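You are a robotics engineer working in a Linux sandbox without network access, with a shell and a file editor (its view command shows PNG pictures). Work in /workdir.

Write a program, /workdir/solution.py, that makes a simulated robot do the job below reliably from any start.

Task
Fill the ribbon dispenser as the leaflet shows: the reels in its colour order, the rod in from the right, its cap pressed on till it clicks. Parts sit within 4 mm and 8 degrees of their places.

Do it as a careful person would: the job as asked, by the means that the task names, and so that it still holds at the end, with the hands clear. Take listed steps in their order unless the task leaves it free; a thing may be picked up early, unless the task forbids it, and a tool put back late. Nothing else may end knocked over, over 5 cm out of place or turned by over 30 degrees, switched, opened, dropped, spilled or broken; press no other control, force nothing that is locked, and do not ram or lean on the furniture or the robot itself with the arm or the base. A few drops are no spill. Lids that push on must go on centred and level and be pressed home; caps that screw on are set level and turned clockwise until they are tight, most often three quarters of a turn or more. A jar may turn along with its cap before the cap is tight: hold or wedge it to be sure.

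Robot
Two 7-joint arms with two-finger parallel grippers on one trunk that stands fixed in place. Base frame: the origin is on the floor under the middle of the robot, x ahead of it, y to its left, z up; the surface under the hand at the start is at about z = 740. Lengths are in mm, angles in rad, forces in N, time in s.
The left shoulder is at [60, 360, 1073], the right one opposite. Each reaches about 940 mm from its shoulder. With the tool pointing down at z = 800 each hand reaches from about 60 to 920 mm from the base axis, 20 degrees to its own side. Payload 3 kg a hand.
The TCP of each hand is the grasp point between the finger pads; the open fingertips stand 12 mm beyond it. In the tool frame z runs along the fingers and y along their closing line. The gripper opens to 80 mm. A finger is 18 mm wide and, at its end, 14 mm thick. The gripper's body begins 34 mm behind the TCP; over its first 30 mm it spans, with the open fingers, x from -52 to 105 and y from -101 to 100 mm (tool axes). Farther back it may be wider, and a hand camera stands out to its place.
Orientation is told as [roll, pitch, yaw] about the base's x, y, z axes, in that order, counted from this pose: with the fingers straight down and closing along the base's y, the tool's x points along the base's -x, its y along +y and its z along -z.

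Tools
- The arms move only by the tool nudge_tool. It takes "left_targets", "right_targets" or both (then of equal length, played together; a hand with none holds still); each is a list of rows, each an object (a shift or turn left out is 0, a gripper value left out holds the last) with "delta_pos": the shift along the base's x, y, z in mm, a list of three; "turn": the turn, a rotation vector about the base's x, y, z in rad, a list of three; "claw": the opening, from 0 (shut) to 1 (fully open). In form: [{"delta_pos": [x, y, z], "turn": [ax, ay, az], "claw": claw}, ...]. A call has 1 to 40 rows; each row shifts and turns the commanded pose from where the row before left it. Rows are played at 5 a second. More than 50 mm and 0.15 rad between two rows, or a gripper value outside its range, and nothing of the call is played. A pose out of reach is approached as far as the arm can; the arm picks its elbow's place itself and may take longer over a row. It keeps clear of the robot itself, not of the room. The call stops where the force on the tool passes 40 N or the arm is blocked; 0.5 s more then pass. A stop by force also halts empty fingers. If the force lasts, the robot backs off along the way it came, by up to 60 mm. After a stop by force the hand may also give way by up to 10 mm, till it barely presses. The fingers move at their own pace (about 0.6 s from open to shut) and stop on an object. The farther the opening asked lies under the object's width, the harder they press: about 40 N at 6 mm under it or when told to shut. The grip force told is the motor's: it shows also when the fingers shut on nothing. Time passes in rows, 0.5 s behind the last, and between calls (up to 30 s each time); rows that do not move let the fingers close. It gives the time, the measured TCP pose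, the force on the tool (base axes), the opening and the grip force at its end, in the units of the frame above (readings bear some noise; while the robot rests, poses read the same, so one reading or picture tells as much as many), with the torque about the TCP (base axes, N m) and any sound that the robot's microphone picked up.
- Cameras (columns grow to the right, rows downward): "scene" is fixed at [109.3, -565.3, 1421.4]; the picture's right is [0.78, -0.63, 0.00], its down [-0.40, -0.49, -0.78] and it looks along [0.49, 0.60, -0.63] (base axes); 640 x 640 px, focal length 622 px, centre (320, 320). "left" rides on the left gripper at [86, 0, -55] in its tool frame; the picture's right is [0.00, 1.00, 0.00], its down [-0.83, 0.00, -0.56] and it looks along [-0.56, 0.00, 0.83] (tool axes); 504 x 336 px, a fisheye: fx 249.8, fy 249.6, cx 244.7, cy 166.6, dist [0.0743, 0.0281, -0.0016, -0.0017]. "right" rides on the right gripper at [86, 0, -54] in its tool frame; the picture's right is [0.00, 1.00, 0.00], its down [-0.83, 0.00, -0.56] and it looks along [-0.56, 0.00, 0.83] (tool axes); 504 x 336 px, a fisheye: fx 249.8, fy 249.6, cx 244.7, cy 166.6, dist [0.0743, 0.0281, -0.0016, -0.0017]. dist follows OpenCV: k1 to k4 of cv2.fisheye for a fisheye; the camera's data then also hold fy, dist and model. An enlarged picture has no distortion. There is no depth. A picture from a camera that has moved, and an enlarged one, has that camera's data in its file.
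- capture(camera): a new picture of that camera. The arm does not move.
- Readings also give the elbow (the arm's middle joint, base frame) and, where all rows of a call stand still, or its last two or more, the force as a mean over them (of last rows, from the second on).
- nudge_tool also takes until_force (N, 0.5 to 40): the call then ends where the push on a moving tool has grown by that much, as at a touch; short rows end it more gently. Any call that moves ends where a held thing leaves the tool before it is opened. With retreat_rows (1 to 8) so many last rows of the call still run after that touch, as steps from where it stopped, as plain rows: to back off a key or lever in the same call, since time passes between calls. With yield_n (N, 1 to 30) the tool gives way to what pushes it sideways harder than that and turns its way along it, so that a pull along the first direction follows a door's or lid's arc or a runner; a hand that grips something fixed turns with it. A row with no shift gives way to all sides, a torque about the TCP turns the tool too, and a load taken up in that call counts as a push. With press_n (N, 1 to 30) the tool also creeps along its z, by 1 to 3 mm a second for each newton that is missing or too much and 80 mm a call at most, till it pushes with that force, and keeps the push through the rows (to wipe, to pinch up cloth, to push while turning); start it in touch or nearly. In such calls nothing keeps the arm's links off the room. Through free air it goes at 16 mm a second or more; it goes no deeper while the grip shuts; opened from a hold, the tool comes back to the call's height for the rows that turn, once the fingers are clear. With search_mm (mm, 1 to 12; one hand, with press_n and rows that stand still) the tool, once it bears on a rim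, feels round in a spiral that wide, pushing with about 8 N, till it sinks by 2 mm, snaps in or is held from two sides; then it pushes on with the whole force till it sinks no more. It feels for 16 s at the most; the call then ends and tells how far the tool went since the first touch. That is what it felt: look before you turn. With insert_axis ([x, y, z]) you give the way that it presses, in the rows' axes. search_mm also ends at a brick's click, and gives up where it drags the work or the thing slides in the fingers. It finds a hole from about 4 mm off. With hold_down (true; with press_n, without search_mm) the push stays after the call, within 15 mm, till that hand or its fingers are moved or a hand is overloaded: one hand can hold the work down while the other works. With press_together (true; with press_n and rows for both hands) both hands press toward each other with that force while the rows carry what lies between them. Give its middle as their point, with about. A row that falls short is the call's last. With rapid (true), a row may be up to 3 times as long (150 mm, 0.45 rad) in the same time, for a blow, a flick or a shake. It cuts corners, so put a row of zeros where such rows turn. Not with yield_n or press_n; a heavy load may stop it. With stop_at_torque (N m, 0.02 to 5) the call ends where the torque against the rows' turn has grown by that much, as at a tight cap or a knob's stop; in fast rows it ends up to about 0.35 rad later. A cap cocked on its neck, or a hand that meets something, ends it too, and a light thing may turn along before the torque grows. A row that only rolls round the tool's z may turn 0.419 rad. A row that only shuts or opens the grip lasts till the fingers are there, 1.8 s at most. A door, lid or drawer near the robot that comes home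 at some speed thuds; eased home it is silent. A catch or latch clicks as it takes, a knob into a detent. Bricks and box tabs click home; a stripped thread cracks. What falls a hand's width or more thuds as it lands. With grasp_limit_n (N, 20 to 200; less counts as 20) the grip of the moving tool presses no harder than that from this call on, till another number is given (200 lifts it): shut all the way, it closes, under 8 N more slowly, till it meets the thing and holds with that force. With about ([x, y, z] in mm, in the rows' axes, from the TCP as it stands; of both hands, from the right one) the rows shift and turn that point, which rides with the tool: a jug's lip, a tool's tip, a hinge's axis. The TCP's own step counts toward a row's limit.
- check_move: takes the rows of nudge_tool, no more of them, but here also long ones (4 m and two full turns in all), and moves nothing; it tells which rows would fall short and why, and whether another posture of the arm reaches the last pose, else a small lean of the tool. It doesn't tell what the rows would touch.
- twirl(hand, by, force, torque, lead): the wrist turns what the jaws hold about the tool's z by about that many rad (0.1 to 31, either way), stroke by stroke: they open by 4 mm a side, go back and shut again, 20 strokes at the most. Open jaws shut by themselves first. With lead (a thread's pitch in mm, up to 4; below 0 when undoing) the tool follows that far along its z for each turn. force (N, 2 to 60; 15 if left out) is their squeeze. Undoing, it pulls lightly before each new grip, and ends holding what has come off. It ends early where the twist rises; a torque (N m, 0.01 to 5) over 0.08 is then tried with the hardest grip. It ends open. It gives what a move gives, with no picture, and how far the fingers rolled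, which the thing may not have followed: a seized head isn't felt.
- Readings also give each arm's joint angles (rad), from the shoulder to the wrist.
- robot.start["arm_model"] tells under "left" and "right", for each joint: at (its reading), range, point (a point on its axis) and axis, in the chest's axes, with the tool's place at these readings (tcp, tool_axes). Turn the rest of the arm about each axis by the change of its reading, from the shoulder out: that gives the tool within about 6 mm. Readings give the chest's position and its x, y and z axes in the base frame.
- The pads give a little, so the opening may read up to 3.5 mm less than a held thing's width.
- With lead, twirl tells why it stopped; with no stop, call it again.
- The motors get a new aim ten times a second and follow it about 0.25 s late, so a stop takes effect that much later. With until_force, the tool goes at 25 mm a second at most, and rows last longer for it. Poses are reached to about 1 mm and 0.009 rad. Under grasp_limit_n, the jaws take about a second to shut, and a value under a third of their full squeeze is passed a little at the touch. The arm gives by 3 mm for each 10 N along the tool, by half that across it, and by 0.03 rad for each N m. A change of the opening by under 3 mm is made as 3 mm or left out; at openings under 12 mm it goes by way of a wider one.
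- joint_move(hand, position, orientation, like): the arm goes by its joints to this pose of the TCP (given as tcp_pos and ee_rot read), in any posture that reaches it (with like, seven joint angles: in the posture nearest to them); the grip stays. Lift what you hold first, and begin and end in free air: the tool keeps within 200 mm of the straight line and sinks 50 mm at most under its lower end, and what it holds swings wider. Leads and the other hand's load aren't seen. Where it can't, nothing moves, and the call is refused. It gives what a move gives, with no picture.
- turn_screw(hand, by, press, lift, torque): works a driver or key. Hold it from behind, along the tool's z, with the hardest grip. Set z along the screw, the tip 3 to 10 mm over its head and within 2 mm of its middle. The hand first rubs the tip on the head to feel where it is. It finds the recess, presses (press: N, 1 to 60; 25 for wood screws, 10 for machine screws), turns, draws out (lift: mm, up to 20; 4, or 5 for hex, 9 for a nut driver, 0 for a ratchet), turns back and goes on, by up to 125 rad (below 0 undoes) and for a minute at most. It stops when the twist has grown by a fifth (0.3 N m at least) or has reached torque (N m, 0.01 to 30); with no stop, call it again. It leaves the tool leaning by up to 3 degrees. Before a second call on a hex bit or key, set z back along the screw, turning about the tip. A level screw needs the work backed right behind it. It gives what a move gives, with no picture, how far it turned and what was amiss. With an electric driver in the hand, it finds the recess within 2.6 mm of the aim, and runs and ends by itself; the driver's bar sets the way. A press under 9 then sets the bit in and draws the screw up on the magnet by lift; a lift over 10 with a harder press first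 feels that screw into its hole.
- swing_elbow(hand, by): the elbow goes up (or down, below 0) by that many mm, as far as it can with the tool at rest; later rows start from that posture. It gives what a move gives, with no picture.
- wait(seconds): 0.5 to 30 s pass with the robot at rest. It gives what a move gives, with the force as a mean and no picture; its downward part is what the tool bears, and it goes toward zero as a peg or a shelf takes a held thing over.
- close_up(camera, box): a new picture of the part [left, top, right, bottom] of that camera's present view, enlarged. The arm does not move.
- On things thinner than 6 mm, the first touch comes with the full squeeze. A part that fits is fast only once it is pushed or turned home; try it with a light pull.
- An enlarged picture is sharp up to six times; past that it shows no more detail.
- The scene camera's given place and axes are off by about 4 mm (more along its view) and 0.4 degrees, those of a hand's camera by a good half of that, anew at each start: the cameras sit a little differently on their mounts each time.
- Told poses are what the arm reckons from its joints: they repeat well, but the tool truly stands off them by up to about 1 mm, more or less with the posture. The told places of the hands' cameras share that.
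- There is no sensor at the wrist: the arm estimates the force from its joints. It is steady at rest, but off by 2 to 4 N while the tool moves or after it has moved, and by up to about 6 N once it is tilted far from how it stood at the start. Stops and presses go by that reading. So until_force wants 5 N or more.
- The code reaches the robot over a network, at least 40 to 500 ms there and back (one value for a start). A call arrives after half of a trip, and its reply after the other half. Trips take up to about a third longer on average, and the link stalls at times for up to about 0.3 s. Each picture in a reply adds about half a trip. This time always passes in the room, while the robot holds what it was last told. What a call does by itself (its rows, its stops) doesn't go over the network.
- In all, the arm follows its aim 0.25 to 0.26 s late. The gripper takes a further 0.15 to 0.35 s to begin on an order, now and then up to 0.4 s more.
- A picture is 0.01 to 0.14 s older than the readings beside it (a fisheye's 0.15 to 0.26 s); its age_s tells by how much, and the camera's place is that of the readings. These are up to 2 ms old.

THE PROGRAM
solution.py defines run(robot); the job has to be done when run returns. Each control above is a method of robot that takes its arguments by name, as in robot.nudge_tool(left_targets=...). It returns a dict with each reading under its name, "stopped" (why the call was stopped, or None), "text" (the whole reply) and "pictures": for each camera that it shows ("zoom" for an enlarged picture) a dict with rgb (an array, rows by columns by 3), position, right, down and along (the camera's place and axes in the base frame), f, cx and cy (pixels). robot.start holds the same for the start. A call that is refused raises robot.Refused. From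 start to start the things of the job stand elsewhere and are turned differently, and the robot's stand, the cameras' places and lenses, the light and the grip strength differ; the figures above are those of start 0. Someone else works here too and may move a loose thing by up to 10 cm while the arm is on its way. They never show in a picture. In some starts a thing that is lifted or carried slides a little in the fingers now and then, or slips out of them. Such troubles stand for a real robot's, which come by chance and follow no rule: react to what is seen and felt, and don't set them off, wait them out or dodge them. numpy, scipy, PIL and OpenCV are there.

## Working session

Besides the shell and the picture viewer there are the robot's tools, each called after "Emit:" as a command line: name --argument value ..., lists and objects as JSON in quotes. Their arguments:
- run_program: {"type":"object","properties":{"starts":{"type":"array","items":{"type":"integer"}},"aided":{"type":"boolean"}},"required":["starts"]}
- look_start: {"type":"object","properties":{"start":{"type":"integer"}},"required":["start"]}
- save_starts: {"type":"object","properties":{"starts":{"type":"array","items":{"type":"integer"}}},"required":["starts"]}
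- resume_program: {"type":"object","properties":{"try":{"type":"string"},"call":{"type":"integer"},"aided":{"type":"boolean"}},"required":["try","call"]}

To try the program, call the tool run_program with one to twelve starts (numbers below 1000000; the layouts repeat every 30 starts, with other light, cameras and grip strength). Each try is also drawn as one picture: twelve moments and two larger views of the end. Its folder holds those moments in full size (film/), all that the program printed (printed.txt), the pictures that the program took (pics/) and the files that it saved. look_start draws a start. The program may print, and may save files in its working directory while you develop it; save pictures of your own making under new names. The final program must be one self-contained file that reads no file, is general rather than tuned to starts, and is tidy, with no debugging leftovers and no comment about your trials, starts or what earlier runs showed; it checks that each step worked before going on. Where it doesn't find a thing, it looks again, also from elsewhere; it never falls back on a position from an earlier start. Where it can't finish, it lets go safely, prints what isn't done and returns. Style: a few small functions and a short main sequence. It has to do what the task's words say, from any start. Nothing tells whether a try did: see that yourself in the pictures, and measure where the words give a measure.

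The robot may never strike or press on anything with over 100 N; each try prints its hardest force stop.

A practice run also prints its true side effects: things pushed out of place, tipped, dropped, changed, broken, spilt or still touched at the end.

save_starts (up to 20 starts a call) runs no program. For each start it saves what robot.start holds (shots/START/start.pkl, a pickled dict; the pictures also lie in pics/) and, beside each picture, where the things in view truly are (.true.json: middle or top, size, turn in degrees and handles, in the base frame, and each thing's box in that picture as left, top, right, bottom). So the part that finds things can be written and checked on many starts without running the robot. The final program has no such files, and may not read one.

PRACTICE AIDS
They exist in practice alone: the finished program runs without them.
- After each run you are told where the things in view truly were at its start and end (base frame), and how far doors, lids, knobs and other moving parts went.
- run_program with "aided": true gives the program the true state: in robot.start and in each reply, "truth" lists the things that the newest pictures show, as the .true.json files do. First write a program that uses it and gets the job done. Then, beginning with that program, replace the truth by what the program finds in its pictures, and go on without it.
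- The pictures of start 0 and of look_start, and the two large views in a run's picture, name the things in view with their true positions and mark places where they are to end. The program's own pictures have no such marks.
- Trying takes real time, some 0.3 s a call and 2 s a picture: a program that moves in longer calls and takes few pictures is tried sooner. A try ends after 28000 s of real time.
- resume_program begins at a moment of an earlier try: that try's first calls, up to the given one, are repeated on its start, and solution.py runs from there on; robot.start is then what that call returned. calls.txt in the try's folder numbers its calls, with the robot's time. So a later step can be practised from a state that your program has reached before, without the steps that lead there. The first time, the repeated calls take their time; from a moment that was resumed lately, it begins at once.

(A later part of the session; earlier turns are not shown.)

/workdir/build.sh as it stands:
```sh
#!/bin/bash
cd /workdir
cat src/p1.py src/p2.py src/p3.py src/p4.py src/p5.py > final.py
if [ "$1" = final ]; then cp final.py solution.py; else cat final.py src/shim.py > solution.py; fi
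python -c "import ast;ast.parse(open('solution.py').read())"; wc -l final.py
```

```bash
cd /workdir && cat src/p5.py; cat src/shim.py
```

```text
# ---------------------------------------------------------------- taking and putting down

def hand_for(bench, part, pose, grip):
    """The hand's pose for a grip on the part at this pose, raised if it would touch the mat."""
    hand = levelled(pose) @ grip
    return frame(z=max(0, 1.3 + bench.sunk(hand_bodies(hand, part.opening(grip))))) @ hand


def has_room(bench, part, pose, grip, margin):
    hand = hand_for(bench, part, pose, grip)
    return (hand[2, 3] - (levelled(pose) @ grip)[2, 3] < 5
            and clear(hand_bodies(hand, part.opening(grip)), bench.bodies(part), margin))


def holds(bench, part, pose, ways, goal):
    """The arm, the part's pose, the grip and the next rest of each of these ways that is open, the easiest first."""
    options = [(arm.strain(levelled(pose) @ turn @ grip) + (arm.strain(goal @ grip) if lie is None else 0),
                arm, pose @ turn, grip, lie) for arm, turn, (grip, lie) in product(bench.arms, part.turns, ways)]
    for margin in 8, 1.5:
        yield from (option for option in cheapest(options) if has_room(bench, part, *option[1:3], margin))


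def free_spots(bench, arm, part, grip, lies):
    """Poses on the mat where the arm can put the part down, the nearest and easiest first."""
    places = block(np.arange(300, 900, 20), np.arange(-500, 500, 20), (MAT_HEIGHT,))
    turns = [frame(yaw=yaw) @ lie for yaw in range(0, 360, 30) for lie in lies]
    spots = [nudged(turn, place) for place in places[bench.mat.distance(places) < -35] for turn in turns]
    for spot, in cheapest((arm.strain(spot @ grip) + norm((spot - part.pose)[:2, 3]) / 80, spot) for spot in spots):
        if (bench.mat.distance(carried(spot, part.shape.corners)).max() < -15
                and clear([(part.shape, spot)], bench.bodies(part), 20) and has_room(bench, part, spot, grip, 10)):
            yield spot


def plan(bench, part, goal):
    """An arm and a grip that take the part to its goal, or else to a spot where it lies better for that."""
    for rank, ways in enumerate(part.ways):
        for arm, pose, grip, lie in islice(holds(bench, part, part.pose, ways, goal), 8):
            spots = [goal] if lie is None else (
                spot for spot in islice(free_spots(bench, arm, part, grip, [lie]), 30)
                if any(holds(bench, part, spot, sum(part.ways[:rank], []), goal)))
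            for spot in islice(spots, 2):
                bench.use(arm)
                hand = hand_for(bench, part, pose, grip)
                if arm.reaches(HOVER @ hand, hand, HOVER @ hand, HOVER @ spot @ grip, spot @ grip):
                    part.place(pose)
                    return arm, grip, None if lie is None else spot
    raise Mishap(f'there is no way to take the {part.name}')


def take(bench, arm, part, grip):
    """Looks at the part once more from above it, then feels down to it and grips it."""
    hand = hand_for(bench, part, part.pose, grip)
    bench.travel(arm, HOVER @ hand)
    arm.open(part.opening(grip))
    if not bench.watch(arm, part) or apart(FINGERS[0], hand_for(bench, part, part.pose, grip), hand) > 10:
        raise Mishap(f'the {part.name} has moved')
    hand = hand_for(bench, part, part.pose, grip)
    arm.aim(HOVER @ hand)
    if arm.feel(hand, 5) > 3:
        raise Mishap(f'the fingers met something on the way to the {part.name}')
    arm.aim(hand)
    arm.play([{'claw': 0}] + 3 * [STILL])
    if not max(1.5, part.width(grip) - 6) < arm.gap < part.width(grip) + 3:
        arm.open(part.opening(grip))
        raise Mishap(f'the fingers missed the {part.name}')
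    part.place(levelled(part.pose), arm)
    part.local[1, 3], arm.held, arm.held_gap = 0, part, arm.gap


def check_hold(bench, arm):
    """Measures how the part sits in the fingers now."""
    part, axes, fits = arm.held, arm.pose[:3, :3], []
    view = arm.look(carried(part.pose, part.shape.corners))
    for pitch in 0, 15, -15, 30, -30:
        start = nudged(part.pose, (0, 0, 0, 0, pitch, 0), axes)
        fits.append(refine(view, part.shape, part.tint, start, (4, .7, 4, 1, 6, 1), bench.bodies(part), axes))
        if fits[-1][1] > .65:
            break
    pose, quality = max(fits, key=lambda fit: fit[1])
    if quality < .45:
        raise Mishap(f'the {part.name} does not sit in the fingers as it should')
    part.correct(pose)


def release(arm, pose, carrier=None):
    """Opens the fingers, leaving the part at this pose, and lifts them clear."""
    part, arm.held = arm.held, None
    part.place(pose, carrier)
    arm.open(min(80, arm.gap + 11))
    arm.move(HOVER @ arm.pose)


def put_down(bench, arm, spot):
    part, above = arm.held, frame(z=20)
    bench.travel(arm, above @ spot @ inv(part.local))
    check_hold(bench, arm)
    hand = spot @ inv(part.local)
    if bench.sunk(hand_bodies(hand, arm.gap)) > 2 or arm.strain(hand) == np.inf:
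        raise Mishap(f'the {part.name} has turned in the fingers')
    arm.move(above @ hand)
    arm.feel(frame(z=-5) @ hand, 1.5, 6)
    release(arm, spot)


# ---------------------------------------------------------------- putting in

def follow_box(bench, arm):
    """Measures the box with this arm's camera; tells how far it has moved since it was last seen."""
    box, last = bench.box, bench.box.pose
    if not bench.watch(arm, box):
        fits = bench.likenesses(arm.look(), box, 50, 150)
        if not fits:
            raise Mishap('the dispenser is not where it was seen')
        box.place(fits[0][0])
    return apart(BOX, box.pose, last)


def hover_over(bench, arm, place):
    """Carries the part to above a place in the box's frame, and measures the box and the part there."""
    for _ in range(3):
        bench.travel(arm, HOVER @ bench.box.pose @ place @ inv(arm.held.local))
        if follow_box(bench, arm) < 8:
            return check_hold(bench, arm)
    raise Mishap('the dispenser does not stay in its place')


def lower_in(bench, arm, seat):
    """Lowers a divider or a reel as far as the fingers have room, and lets go."""
    part = arm.held
    for _ in range(3):
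        hover_over(bench, arm, seat)
        hand = bench.box.pose @ seat @ inv(part.local)
        arm.aim(HOVER @ hand, part.local[:3, 3])
        for _ in range(30):
            if not clear(hand_bodies(hand, arm.gap + 11), bench.bodies(part), 1.5):
                hand = frame(z=1) @ hand
        if arm.feel(hand, 2.5) < 3:
            return release(arm, bench.box.pose @ seat, bench.box)
    raise Mishap(f'the {part.name} does not go in')


def back_out(bench, arm):
    """Draws a held rod or cap outward along the axle till it is clear of the box."""
    for _ in range(10):
        if arm.held in (bench.rod, bench.cap) and not clear([(arm.held.shape, arm.held.pose)], [(BOX, bench.box.pose)], 14):
            arm.feel(nudged(arm.pose, 20 * arm.side * bench.box.pose[:3, 1]), 4, 20)


def watch_rod(bench, watcher):
    """Measures the held rod's slope from the side."""
    rod = bench.rod
    view = watcher.look(carried(rod.pose, ROD.corners))
    pose, quality = refine(view, ROD, 'wood', rod.pose, (.2, .5, .7, 2, .1, .1), bench.bodies(rod), bench.box.pose[:3, :3])
    if quality > SURE:
        rod.correct(pose)


def thread_in(bench, arm, seat):
    """Pushes the rod in bit by bit while the other hand's camera watches it and the box, which a jam would shift."""
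    rod, box, watcher = arm.held, bench.box, bench.other(arm)

    def hand_at(short):
        return box.pose @ seat @ frame(y=-short) @ inv(rod.local)

    back_out(bench, arm)
    hover_over(bench, arm, seat @ frame(y=-30))
    bench.travel(arm, hand_at(185))
    bench.travel(watcher, box.pose @ frame(-140, -30, 125, tilt=-30))
    check_hold(bench, arm)
    goal = box.pose @ seat
    if follow_box(bench, watcher) > 5:
        raise Mishap('the dispenser has moved')
    rod.place(nudged(rod.pose, (box.pose @ seat - goal)[:3, 3]), arm)  # What the two arms' frames differ by.
    short, jams = 185, 0
    while short > -1:
        if short > 60:
            watch_rod(bench, watcher)
        arm.aim(hand_at(short), carried(rod.local, (0, min(171, short), 0)))
        short = max(-1, short - (15 if short > 160 else 22))
        stuck = arm.feel(hand_at(short), 3, 10) > 3
        if follow_box(bench, watcher) > 4 or stuck:
            jams += 1
            if jams > 3:
                raise Mishap('the rod does not go in')
            check_hold(bench, arm)
            short = 10 - (inv(box.pose @ seat) @ rod.pose)[1, 3]
    release(arm, box.pose @ seat, box)


def squeeze(bench, step):
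    """Moves both hands along the rod toward each other."""
    shift = step / 3 * bench.box.pose[:3, 1]
    reply = bench.robot.nudge_tool(**{arm.name + '_targets': 3 * [{'delta_pos': (-arm.side * shift).tolist()}] + [STILL]
                                      for arm in bench.arms})
    for arm in bench.arms:
        arm.read(reply)


def press_on(bench, arm, seat):
    """Presses the cap onto the rod's tip till it clicks, while the other hand holds the rod's head."""
    cap, box, backer, before = arm.held, bench.box, bench.other(arm), seat @ frame(y=20)
    hover_over(bench, arm, before)
    arm.move(box.pose @ before @ inv(cap.local))
    take(bench, backer, bench.rod, ROD_GRIP)
    try:
        for _ in range(3):
            follow_box(bench, arm)
            check_hold(bench, arm)
            arm.aim(box.pose @ before @ inv(cap.local), cap.local[:3, 3])
            idle, arm.clicked = arm.force, False
            arm.feel(box.pose @ seat @ frame(y=-8) @ inv(cap.local), 1.2)
            for _ in range(20):
                if not arm.clicked and (arm.force - idle) @ box.pose[:3, 1] < 28:
                    squeeze(bench, 1.5)
            for _ in range(20):
                if (arm.force - idle) @ box.pose[:3, 1] > 4:
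                    squeeze(bench, -1.5)
            if arm.clicked:
                return release(arm, box.pose @ seat, box)
            arm.feel(box.pose @ before @ inv(cap.local), 3, 15)
    finally:
        if backer.held:
            release(backer, bench.rod.pose, box)
    raise Mishap('the cap does not click')


# ---------------------------------------------------------------- the job

def let_go(bench, arm):
    """Puts a held part down on a free spot of the mat, or failing that right under the hand."""
    part = arm.held
    try:
        back_out(bench, arm)
        for spot in islice(free_spots(bench, arm, part, inv(part.local), part.lies), 1):
            put_down(bench, arm, spot)
    except Mishap as mishap:
        print('While putting down:', mishap)
    if arm.held:
        arm.feel(frame(z=TABLE_HEIGHT - arm.pose[2, 3]) @ arm.pose, 3, 6)
        release(arm, part.pose)


def persist(bench, tries, step):
    """Repeats a step, with emptied hands, till it goes through without a mishap."""
    for left in reversed(range(tries)):
        try:
            return step()
        except (Mishap, bench.robot.Refused) as mishap:
            print('Mishap:', mishap)
            for arm in bench.arms:
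                with suppress(Mishap, bench.robot.Refused):
                    if arm.held:
                        let_go(bench, arm)
            if not left:
                raise Mishap(mishap)


def seated(bench, part, seat):
    """Looks for a part that has been handled; tells whether it is in its seat."""
    if part.carrier:
        bench.locate(bench.box)
    bench.locate(part)
    error = inv(bench.box.pose @ seat) @ part.pose
    return norm(error[:3, 3] / (5, 3.5, 3.5)) < 1 and abs(error[1, 1]) > .98


def fit(bench, part, seat, put_in):
    """Brings a part to its seat in the box, first tipping it over or shifting it if it lies badly for that."""
    for _ in range(5):
        if part.handled and seated(bench, part, seat):
            return part.place(part.pose, bench.box)
        part.handled = True
        arm, grip, spot = plan(bench, part, bench.box.pose @ seat)
        take(bench, arm, part, grip)
        if spot is None:
            put_in(bench, arm, seat)
        else:
            put_down(bench, arm, spot)
    raise Mishap(f'the {part.name} does not come to its place')


def run(robot):
    bench, left = Bench(robot), ['everything']
    try:
        order = persist(bench, 3, lambda: survey(bench))
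        jobs = [(divider, frame(y=y, z=29.5), lower_in) for divider, y in zip(bench.dividers, SLOTS)]
        jobs += [(bench.reels[colour], frame(y=y, z=AXLE), lower_in) for colour, y in zip(order, BAYS)]
        jobs += [(bench.rod, frame(y=-WALL - 9, z=AXLE), thread_in), (bench.cap, frame(y=WALL + 9, z=AXLE), press_on)]
        left = [job[0].name for job in jobs]
        for job in jobs:
            persist(bench, 6, lambda: fit(bench, *job))
            left.pop(0)
        print('The dispenser is filled:', ', '.join(order))
    except Mishap:
        print('Not done:', ', '.join(left))
    for arm in bench.arms:
        with suppress(Mishap, robot.Refused):
            bench.park(arm)


# ======================= dev shim
import sys as _sys, time as _time, os as _os, pickle as _pk, builtins as _bi, traceback as _tb
np.set_printoptions(precision=1, suppress=True, linewidth=250)
_log = open('log.txt', 'w', buffering=1); _st = dict(t=0, truth=[], n=0, pic=0, bench=None); _t0 = _time.time()
def L(*a): _bi.print('[%d t%.0f cpu%.0f]' % (_st['n'], _st['t'], _time.process_time()), *a, file=_log)
def print(*a): L('PRINT', *a); _bi.print(*a)
_moves = []
class _R:
    def __init__(s, r): s.r = r; s.start = r.start; s.Refused = r.Refused
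    def __getattr__(s, k):
        def f(**kw):
            r = getattr(s.r, k)(**kw); _st['n'] += 1; _st['t'] = r.get('t', _st['t'])
            for h in ('left', 'right'):
                if k == 'nudge_tool' and h + '_targets' in kw: _moves.append((_st['n'], h, kw[h + '_targets'], r[h + '_tcp_pos'], r[h + '_ee_rot'], r['stopped'], 'until_force' in kw, r[h + '_contact_force'], r[h + '_finger_gap'], r[h + '_elbow'], r[h + '_joint angles']))
            if k == 'joint_move': L('untwist', kw['hand'], [m[10] for m in _moves if m[1] == kw['hand']][-1], r[kw['hand'] + '_joint angles'], r['stopped'])
            if r.get('truth'): _st['truth'] = r['truth']
            if k in ('capture', 'close_up'): _st['pic'] = _st['n']
            x = [l for l in r['text'].split('\n') if any(w in l for w in ('heard', 'stopped', 'reach', 'short')) and 'every row is in reach' not in l]
            if x: L(k, [a for a in kw if 'targets' in a], ' | '.join(y[:110] for y in x), *[(h, r.get(h + '_tcp_pos'), r.get(h + '_contact_force'), r.get(h + '_finger_gap')) for h in ('left', 'right') if h + '_targets' in kw])
            return r
        return f
_NM = {BOX: 'ribbon dispenser', LEAFLET: 'ribbon dispenser leaflet', ROD: 'wooden rod', CAP: 'end cap', DIVIDER: 'divider', REEL: 'ribbon reel'}
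def _err(shape, pose):
    c = carried(pose, shape.middle); T = [t for t in _st['truth'] if t['name'] == _NM[shape]]
    if not T: return ''
    t = min(T, key=lambda t: norm(c - t['centre'])); return 'err %s (y%s t%s)' % (c - t['centre'], t['yaw'], t['tilt'])
_fits = []; _refine = refine; _saved = []
def refine(view, shape, tint, pose, spread, bodies=(), axes=np.eye(3)):
    p, q = _refine(view, shape, tint, pose, spread, bodies, axes); _fits.append((view, shape, tint, pose, p, q, spread, list(bodies), axes)); return p, q
def _report(tag):
    if not _fits: return
    view, shape, tint, p0, p, q, spread, bodies, axes = max(_fits, key=lambda f: f[5]); n = getattr(view, 'n', 0)
    L(tag, 'pic', n, _NM[shape].split()[-1], tint, 'q', ' '.join('%.2f' % f[5] for f in _fits[:1] + sorted(_fits[1:], key=lambda f: -f[5])[:3]), 'at', figures(p), 'moved %.1f' % apart(shape, p, p0), _err(shape, p))
    names = {id(v): k for k, v in globals().items() if isinstance(v, Shape)}; names.update({id(f): 'FINGERS[%d]' % k for k, f in enumerate(FINGERS)})
    _saved.append(dict(tag=tag, n=n, shape=names[id(shape)], tint=tint, p0=_fits[0][3], p=p, q=q, spread=_fits[0][6], axes=axes, mount=inv(view.told) @ view.camera, grey=view.grey0,
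                       bodies=[(names[id(a)], b) for a, b in bodies], hand=[(names[id(a)], b) for a, b in view.bodies], truth=_st['truth']))
    _fits.clear()
_look = Arm.look
def _look2(s, *a):
    _report('fit'); v = _look(s, *a); v.n = _st['pic']; v.grey0 = s.grey; return v
Arm.look = _look2
def _wrap(owner, name, before=None, after=None):
    f = owner[name] if isinstance(owner, dict) else getattr(owner, name)
    def g(*a, **k):
        if before: before(*a)
        try: r = f(*a, **k)
        except Mishap as m:
            _report(name); L('MISHAP in', name, m); raise
        if after: after(r, *a)
        return r
    owner.__setitem__(name, g) if isinstance(owner, dict) else setattr(owner, name, g)
G = globals()
_wrap(Bench, 'watch', after=lambda r, b, arm, part: _report('watch ' + arm.name + (' ok' if r else ' FAIL')))
_wrap(Bench, 'likenesses', after=lambda r, b, v, part, *a: (_report('search') if len(a) < 2 or a[1] > 30 else None))
_wrap(Bench, 'locate', before=lambda b, part, *a: L('locate', part.name))
_wrap(Bench, '__init__', after=lambda r, b, *a: _st.update(bench=b))
_wrap(G, 'check_hold', after=lambda r, b, arm: (_report('hold'), L('  grip', figures(inv(arm.held.local)), 'gap', arm.gap)))
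_wrap(G, 'calibrate', after=lambda r, b, arm: (_report('fit'), L('mount', arm.name, figures(arm.mount), 'grey', arm.grey, 'box', figures(b.box.pose))))
_wrap(G, 'read_order', after=lambda r, b: L('order', r))
_wrap(G, 'mat_in', after=lambda r, v: L('mat', r.corners[::2, :2].tolist()))
_wrap(G, 'plan', after=lambda r, b, part, goal: L('PLAN', part.name, r[0].name, 'hand', figures(hand_for(b, part, part.pose, r[1])), 'to', figures((goal if r[2] is None else r[2]) @ r[1]), 'final' if r[2] is None else 'regrasp'))
_wrap(G, 'take', after=lambda r, b, arm, part, grip: L('took', part.name, 'gap', arm.gap, figures(arm.pose)))
_wrap(G, 'release', before=lambda arm, *a: (_report('fit'), L('release', figures(arm.pose), 'F', arm.force)))
_wrap(G, 'fit', after=lambda r, b, part, seat, f: L('SEATED', part.name, figures(part.local), 'apart %.1f' % apart(part.shape, part.local, seat)))
_wrap(G, 'squeeze', after=lambda r, b, step: L('squeeze', step, *[(a.pose[:3, 3], a.force) for a in b.arms]))
_wrap(Arm, 'aim', after=lambda r, arm, hand, point=(0, 0, 0): L('  aim', carried(arm.pose, point) - carried(hand, point), figures(inv(hand) @ arm.pose)[3:]))
_wrap(Arm, 'feel', after=lambda r, arm, hand, *a: L('  feel left %.1f' % r, (arm.pose - hand)[:3, 3], 'F', arm.force))
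_wrap(Bench, 'travel')
_wrap(G, 'watch_rod', after=lambda r, *a: _report('rod'))
_run = run
def run(robot):
    try: _run(_R(robot))
    except BaseException:
        L(_tb.format_exc()); raise
    finally:
        L('END real %.0f' % (_time.time() - _t0)); _pk.dump(_moves, open('moves.pkl', 'wb')); _pk.dump(_saved, open('fits.pkl', 'wb'))
```

```bash
cd /workdir && ./build.sh && ls runs | tail -12
```

```text
1109 final.py
013_start4
013_start5
013_start9
014_start0
015_start0
015_start1
015_start10
015_start12
015_start21
015_start4
015_start5
015_start9
```

Emit:
run_program --starts '[2,3,5,6,7,8,10,12]' --aided true

```text
start 2: the program ran to its end; ended at 307 s after 168 calls; force stops 0; side effects: none; picture: runs/016_start2/film.png
truly, at the start (base frame, mm): divider middle [535.0, 305.0, 771.0], turned -90.0 degrees; divider middle [535.0, 263.0, 771.0], turned -90.0 degrees; divider middle [535.0, 221.0, 771.0], turned -90.0 degrees; divider middle [535.0, 179.0, 771.0], turned -90.0 degrees; ribbon reel middle [735.0, -245.0, 758.0], turned -90.0 degrees; ribbon reel middle [727.0, 281.0, 758.0], turned 73.0 degrees; ribbon reel middle [654.0, 373.0, 758.0], turned 113.0 degrees; ribbon reel middle [699.0, -160.0, 758.0], turned 178.0 degrees; ribbon reel middle [747.0, 369.0, 758.0], turned 18.0 degrees; wooden rod middle [535.0, -173.0, 764.0], turned -86.0 degrees; end cap middle [598.0, 140.0, 757.0], turned -74.0 degrees; ribbon dispenser board middle [620.0, 25.0, 752.0], turned -90.0 degrees; ribbon dispenser middle [660.0, 25.0, 775.0], turned -90.0 degrees
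truly, at the end (base frame, mm): divider middle [661.0, 66.0, 777.0], turned -90.0 degrees; divider middle [660.0, 11.0, 777.0], turned -90.0 degrees; divider middle [661.0, 38.0, 777.0], turned -90.0 degrees; divider middle [535.0, 179.0, 771.0], turned -90.0 degrees; ribbon reel middle [735.0, -245.0, 758.0], turned -90.0 degrees; ribbon reel middle [727.0, 281.0, 758.0], turned 73.0 degrees; ribbon reel middle [654.0, 373.0, 758.0], turned 113.0 degrees; ribbon reel middle [699.0, -160.0, 758.0], turned 178.0 degrees; ribbon reel middle [747.0, 369.0, 758.0], turned 18.0 degrees; wooden rod middle [535.0, -173.0, 764.0], turned -84.0 degrees; end cap middle [598.0, 140.0, 757.0], turned -74.0 degrees
Mishap: there is no way to take the divider
Mishap: there is no way to take the divider
Mishap: there is no way to take the divider
Mishap: there is no way to take the divider
Mishap: there is no way to take the divider
Mishap: there is no way to take the divider
Not done: divider, divider, red reel, yellow reel, green reel, blue reel, pink reel, rod, cap

start 3: the program ran to its end; ended at 975 s after 585 calls; force stops 0; side effects: none; picture: runs/016_start3/film.png
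truly, at the start (base frame, mm): divider middle [585.0, 255.0, 771.0], turned -90.0 degrees; divider middle [585.0, 213.0, 771.0], turned -90.0 degrees; divider middle [585.0, 171.0, 771.0], turned -90.0 degrees; divider middle [585.0, 129.0, 771.0], turned -90.0 degrees; ribbon reel middle [785.0, -295.0, 758.0], turned -90.0 degrees; ribbon reel middle [754.0, 155.0, 758.0], turned 103.0 degrees; ribbon reel middle [701.0, 332.0, 757.0], turned -95.0 degrees; ribbon reel middle [756.0, -187.0, 758.0], turned -122.0 degrees; ribbon reel middle [815.0, 278.0, 758.0], turned 95.0 degrees; wooden rod middle [585.0, -223.0, 764.0], turned -86.0 degrees; end cap middle [552.0, 52.0, 757.0], turned 130.0 degrees; ribbon dispenser middle [710.0, -25.0, 775.0], turned -90.0 degrees; ribbon dispenser board middle [670.0, -25.0, 752.0], turned -90.0 degrees
truly, at the end (base frame, mm): divider middle [715.0, -10.0, 777.0], turned -89.0 degrees; divider middle [715.0, -38.0, 777.0], turned -89.0 degrees; divider middle [714.0, 17.0, 777.0], turned -89.0 degrees; divider middle [715.0, -66.0, 777.0], turned -89.0 degrees; ribbon reel middle [715.0, 30.0, 782.0], turned -179.0 degrees; ribbon reel middle [713.0, 3.0, 782.0], turned -179.0 degrees; ribbon reel middle [713.0, -24.0, 782.0], turned 1.0 degrees; ribbon reel middle [716.0, -51.0, 782.0], turned -179.0 degrees; ribbon reel middle [716.0, -79.0, 782.0], turned -179.0 degrees; wooden rod middle [715.0, -27.0, 781.0], turned 51.0 degrees; end cap middle [713.0, 60.0, 781.0], turned -179.0 degrees
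Mishap: the fingers missed the red reel
Mishap: the green reel does not sit in the fingers as it should
While putting down: the green reel does not sit in the fingers as it should
Mishap: the rod has moved
The dispenser is filled: red, yellow, green, blue, pink

start 5: the program ran to its end; ended at 703 s after 417 calls; force stops 0; side effects: none; picture: runs/016_start5/film.png
truly, at the start (base frame, mm): divider middle [385.0, 355.0, 771.0], turned -90.0 degrees; divider middle [385.0, 313.0, 771.0], turned -90.0 degrees; divider middle [385.0, 271.0, 771.0], turned -90.0 degrees; divider middle [385.0, 229.0, 771.0], turned -90.0 degrees; ribbon reel middle [585.0, -195.0, 758.0], turned -90.0 degrees; ribbon reel middle [612.0, 143.0, 758.0], turned -179.0 degrees; ribbon reel middle [478.0, 224.0, 758.0], turned -121.0 degrees; ribbon reel middle [611.0, -119.0, 758.0], turned -95.0 degrees; ribbon reel middle [575.0, 345.0, 758.0], turned -90.0 degrees; wooden rod middle [385.0, -123.0, 764.0], turned -85.0 degrees; end cap middle [377.0, 7.0, 757.0], turned 145.0 degrees; ribbon dispenser middle [510.0, 75.0, 775.0], turned -90.0 degrees; ribbon dispenser board middle [470.0, 75.0, 752.0], turned -90.0 degrees; ribbon dispenser leaflet middle [785.0, 32.0, 873.0], turned -89.0 degrees
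truly, at the end (base frame, mm): divider middle [385.0, 355.0, 771.0], turned -90.0 degrees; divider middle [385.0, 313.0, 771.0], turned -90.0 degrees; divider middle [385.0, 271.0, 771.0], turned -90.0 degrees; divider middle [385.0, 229.0, 771.0], turned -90.0 degrees; ribbon reel middle [585.0, -195.0, 758.0], turned -90.0 degrees; ribbon reel middle [612.0, 143.0, 758.0], turned -179.0 degrees; ribbon reel middle [478.0, 224.0, 758.0], turned -121.0 degrees; ribbon reel middle [611.0, -119.0, 758.0], turned -95.0 degrees; ribbon reel middle [575.0, 345.0, 758.0], turned -90.0 degrees; wooden rod middle [385.0, -123.0, 764.0], turned -85.0 degrees; end cap middle [377.0, 7.0, 757.0], turned 145.0 degrees
Mishap: stopped in row 23 (right hand): the arm was blocked (forearm on something outside); the commanded pose is now the measured one
Mishap: stopped in row 5 (right hand): the arm was blocked (forearm on something outside); the commanded pose is now the measured one
Mishap: stopped in row 4 (right hand): the arm was blocked (forearm on something outside); the commanded pose is now the measured one
Not done: everything

start 6: the program ran to its end; ended at 994 s after 572 calls; force stops 0; side effects: none; picture: runs/016_start6/film.png
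truly, at the start (base frame, mm): divider middle [435.0, 155.0, 771.0], turned -90.0 degrees; divider middle [435.0, 113.0, 771.0], turned -90.0 degrees; divider middle [435.0, 71.0, 771.0], turned -90.0 degrees; divider middle [435.0, 29.0, 771.0], turned -90.0 degrees; ribbon reel middle [635.0, -395.0, 758.0], turned -90.0 degrees; ribbon reel middle [619.0, 10.0, 758.0], turned 104.0 degrees; ribbon reel middle [537.0, 48.0, 758.0], turned 163.0 degrees; ribbon reel middle [618.0, -313.0, 758.0], turned -22.0 degrees; ribbon reel middle [665.0, 199.0, 758.0], turned -141.0 degrees; wooden rod middle [435.0, -323.0, 764.0], turned -86.0 degrees; end cap middle [393.0, -104.0, 757.0], turned 144.0 degrees; ribbon dispenser middle [560.0, -125.0, 775.0], turned -90.0 degrees; ribbon dispenser board middle [520.0, -125.0, 752.0], turned -90.0 degrees; ribbon dispenser leaflet middle [807.0, -195.0, 873.0], turned -86.0 degrees
truly, at the end (base frame, mm): divider middle [565.0, -101.0, 777.0], turned -88.0 degrees; divider middle [566.0, -128.0, 777.0], turned -89.0 degrees; divider middle [564.0, -73.0, 777.0], turned -88.0 degrees; divider middle [566.0, -156.0, 777.0], turned -88.0 degrees; ribbon reel middle [564.0, -59.0, 782.0], turned 2.0 degrees; ribbon reel middle [564.0, -87.0, 782.0], turned -178.0 degrees; ribbon reel middle [565.0, -115.0, 782.0], turned 1.0 degrees; ribbon reel middle [566.0, -142.0, 782.0], turned -178.0 degrees; ribbon reel middle [566.0, -169.0, 782.0], turned 1.0 degrees; wooden rod middle [566.0, -118.0, 781.0], turned 150.0 degrees; end cap middle [563.0, -31.0, 781.0], turned -178.0 degrees
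Mishap: the red reel slipped from the fingers
Mishap: the red reel slipped from the fingers
Mishap: the blue reel does not sit in the fingers as it should
While putting down: the blue reel does not sit in the fingers as it should
The dispenser is filled: red, yellow, green, blue, pink

start 7: the program ran to its end; ended at 1026 s after 557 calls; force stops 0; side effects: none; picture: runs/016_start7/film.png
truly, at the start (base frame, mm): divider middle [535.0, 155.0, 771.0], turned -90.0 degrees; divider middle [535.0, 113.0, 771.0], turned -90.0 degrees; divider middle [535.0, 71.0, 771.0], turned -90.0 degrees; divider middle [535.0, 29.0, 771.0], turned -90.0 degrees; ribbon reel middle [735.0, -395.0, 758.0], turned -90.0 degrees; ribbon reel middle [692.0, 34.0, 758.0], turned 25.0 degrees; ribbon reel middle [607.0, 233.0, 756.0], turned -168.0 degrees; ribbon reel middle [709.0, -263.0, 758.0], turned 37.0 degrees; ribbon reel middle [723.0, 215.0, 758.0], turned -105.0 degrees; wooden rod middle [535.0, -323.0, 764.0], turned -86.0 degrees; end cap middle [550.0, -64.0, 757.0], turned -153.0 degrees; ribbon dispenser middle [660.0, -125.0, 775.0], turned -90.0 degrees; ribbon dispenser board middle [620.0, -125.0, 752.0], turned -90.0 degrees
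truly, at the end (base frame, mm): divider middle [667.0, -82.0, 777.0], turned -88.0 degrees; divider middle [669.0, -137.0, 777.0], turned -88.0 degrees; divider middle [668.0, -109.0, 777.0], turned -88.0 degrees; divider middle [669.0, -164.0, 777.0], turned -88.0 degrees; ribbon reel middle [667.0, -67.0, 782.0], turned 2.0 degrees; ribbon reel middle [668.0, -96.0, 782.0], turned -178.0 degrees; ribbon reel middle [667.0, -125.0, 782.0], turned -178.0 degrees; ribbon reel middle [669.0, -150.0, 782.0], turned -179.0 degrees; ribbon reel middle [670.0, -178.0, 782.0], turned 1.0 degrees; wooden rod middle [668.0, -126.0, 781.0], turned 69.0 degrees; end cap middle [665.0, -39.0, 781.0], turned 2.0 degrees
Mishap: the green reel does not sit in the fingers as it should
While putting down: the green reel does not sit in the fingers as it should
Mishap: the green reel slipped from the fingers
Mishap: the blue reel does not sit in the fingers as it should
While putting down: the blue reel does not sit in the fingers as it should
The dispenser is filled: red, yellow, green, blue, pink

start 8: the program ran to its end; ended at 946 s after 535 calls; force stops 0; side effects: none; picture: runs/016_start8/film.png
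truly, at the start (base frame, mm): divider middle [435.0, 155.0, 771.0], turned -90.0 degrees; divider middle [435.0, 113.0, 771.0], turned -90.0 degrees; divider middle [435.0, 71.0, 771.0], turned -90.0 degrees; divider middle [435.0, 29.0, 771.0], turned -90.0 degrees; ribbon reel middle [654.0, -369.0, 758.0], turned 94.0 degrees; ribbon reel middle [643.0, 57.0, 758.0], turned 74.0 degrees; ribbon reel middle [528.0, 155.0, 758.0], turned -25.0 degrees; ribbon reel middle [635.0, -295.0, 758.0], turned -90.0 degrees; ribbon reel middle [634.0, 187.0, 758.0], turned 82.0 degrees; wooden rod middle [435.0, -323.0, 764.0], turned -85.0 degrees; end cap middle [483.0, -6.0, 757.0], turned 82.0 degrees; ribbon dispenser middle [560.0, -125.0, 775.0], turned -90.0 degrees; ribbon dispenser leaflet middle [825.0, -172.0, 873.0], turned -96.0 degrees; ribbon dispenser board middle [520.0, -125.0, 752.0], turned -90.0 degrees
truly, at the end (base frame, mm): divider middle [562.0, -83.0, 777.0], turned -89.0 degrees; divider middle [562.0, -111.0, 777.0], turned -89.0 degrees; divider middle [562.0, -138.0, 777.0], turned -90.0 degrees; divider middle [563.0, -166.0, 777.0], turned -89.0 degrees; ribbon reel middle [562.0, -70.0, 782.0], turned 1.0 degrees; ribbon reel middle [560.0, -96.0, 782.0], turned -179.0 degrees; ribbon reel middle [560.0, -124.0, 782.0], turned 1.0 degrees; ribbon reel middle [560.0, -152.0, 782.0], turned 1.0 degrees; ribbon reel middle [562.0, -179.0, 782.0], turned -179.0 degrees; wooden rod middle [562.0, -127.0, 781.0], turned 72.0 degrees; end cap middle [561.0, -40.0, 781.0], turned -179.0 degrees
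Mishap: the cap has moved
The dispenser is filled: red, yellow, green, blue, pink

start 10: the program ran to its end; ended at 2514 s after 1400 calls; force stops 0; side effects: ribbons cap on the floor; picture: runs/016_start10/film.png
truly, at the start (base frame, mm): divider middle [435.0, 355.0, 771.0], turned -90.0 degrees; divider middle [435.0, 313.0, 771.0], turned -90.0 degrees; divider middle [435.0, 271.0, 771.0], turned -90.0 degrees; divider middle [435.0, 229.0, 771.0], turned -90.0 degrees; ribbon reel middle [595.0, -182.0, 758.0], turned 47.0 degrees; ribbon reel middle [619.0, 224.0, 758.0], turned -69.0 degrees; ribbon reel middle [486.0, 405.0, 758.0], turned 88.0 degrees; ribbon reel middle [647.0, 13.0, 758.0], turned -172.0 degrees; ribbon reel middle [607.0, 422.0, 758.0], turned 92.0 degrees; wooden rod middle [435.0, -123.0, 764.0], turned -87.0 degrees; end cap middle [374.0, 168.0, 757.0], turned 60.0 degrees; ribbon dispenser middle [560.0, 75.0, 775.0], turned -90.0 degrees; ribbon dispenser board middle [520.0, 75.0, 752.0], turned -90.0 degrees
truly, at the end (base frame, mm): divider middle [563.0, 119.0, 777.0], turned -89.0 degrees; divider middle [563.0, 64.0, 777.0], turned -89.0 degrees; divider middle [563.0, 91.0, 777.0], turned -89.0 degrees; divider middle [564.0, 37.0, 777.0], turned -90.0 degrees; ribbon reel middle [562.0, 132.0, 782.0], turned 1.0 degrees; ribbon reel middle [564.0, 105.0, 782.0], turned 0.0 degrees; ribbon reel middle [563.0, 77.0, 782.0], turned -179.0 degrees; ribbon reel middle [563.0, 51.0, 782.0], turned 1.0 degrees; ribbon reel middle [565.0, 23.0, 782.0], turned -180.0 degrees; wooden rod middle [563.0, 75.0, 781.0], turned -71.0 degrees; end cap middle [300.0, -49.0, 11.0], turned 99.0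 degrees
Mishap: the cap slipped from the fingers
Mishap: the cap cannot be found
Mishap: the cap cannot be found
Mishap: the cap cannot be found
Mishap: the cap cannot be found
Mishap: the cap cannot be found
Not done: cap

start 12: the program ran to its end; ended at 993 s after 564 calls; force stops 0; side effects: none; picture: runs/016_start12/film.png
truly, at the start (base frame, mm): divider middle [485.0, 255.0, 771.0], turned -90.0 degrees; divider middle [485.0, 213.0, 771.0], turned -90.0 degrees; divider middle [485.0, 171.0, 771.0], turned -90.0 degrees; divider middle [485.0, 129.0, 771.0], turned -90.0 degrees; ribbon reel middle [685.0, -295.0, 758.0], turned -90.0 degrees; ribbon reel middle [669.0, 105.0, 758.0], turned 125.0 degrees; ribbon reel middle [649.0, 336.0, 756.0], turned -133.0 degrees; ribbon reel middle [685.0, -195.0, 758.0], turned -90.0 degrees; ribbon reel middle [675.0, 245.0, 758.0], turned -90.0 degrees; wooden rod middle [485.0, -223.0, 764.0], turned -85.0 degrees; end cap middle [409.0, 81.0, 753.0], turned -137.0 degrees; ribbon dispenser middle [610.0, -25.0, 775.0], turned -90.0 degrees; ribbon dispenser board middle [570.0, -25.0, 752.0], turned -90.0 degrees; ribbon dispenser leaflet middle [886.0, 21.0, 873.0], turned -87.0 degrees
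truly, at the end (base frame, mm): divider middle [612.0, 17.0, 777.0], turned -90.0 degrees; divider middle [613.0, -38.0, 777.0], turned -90.0 degrees; divider middle [612.0, -10.0, 777.0], turned -90.0 degrees; divider middle [613.0, -66.0, 777.0], turned -90.0 degrees; ribbon reel middle [613.0, 31.0, 782.0], turned -180.0 degrees; ribbon reel middle [614.0, 3.0, 782.0], turned 0.0 degrees; ribbon reel middle [613.0, -24.0, 782.0], turned 0.0 degrees; ribbon reel middle [613.0, -51.0, 782.0], turned -180.0 degrees; ribbon reel middle [614.0, -79.0, 782.0], turned 0.0 degrees; wooden rod middle [613.0, -27.0, 781.0], turned 0.0 degrees; end cap middle [612.0, 61.0, 781.0], turned 0.0 degrees
Mishap: the green reel does not sit in the fingers as it should
While putting down: the green reel does not sit in the fingers as it should
Mishap: the blue reel has moved
The dispenser is filled: red, yellow, green, blue, pink
```

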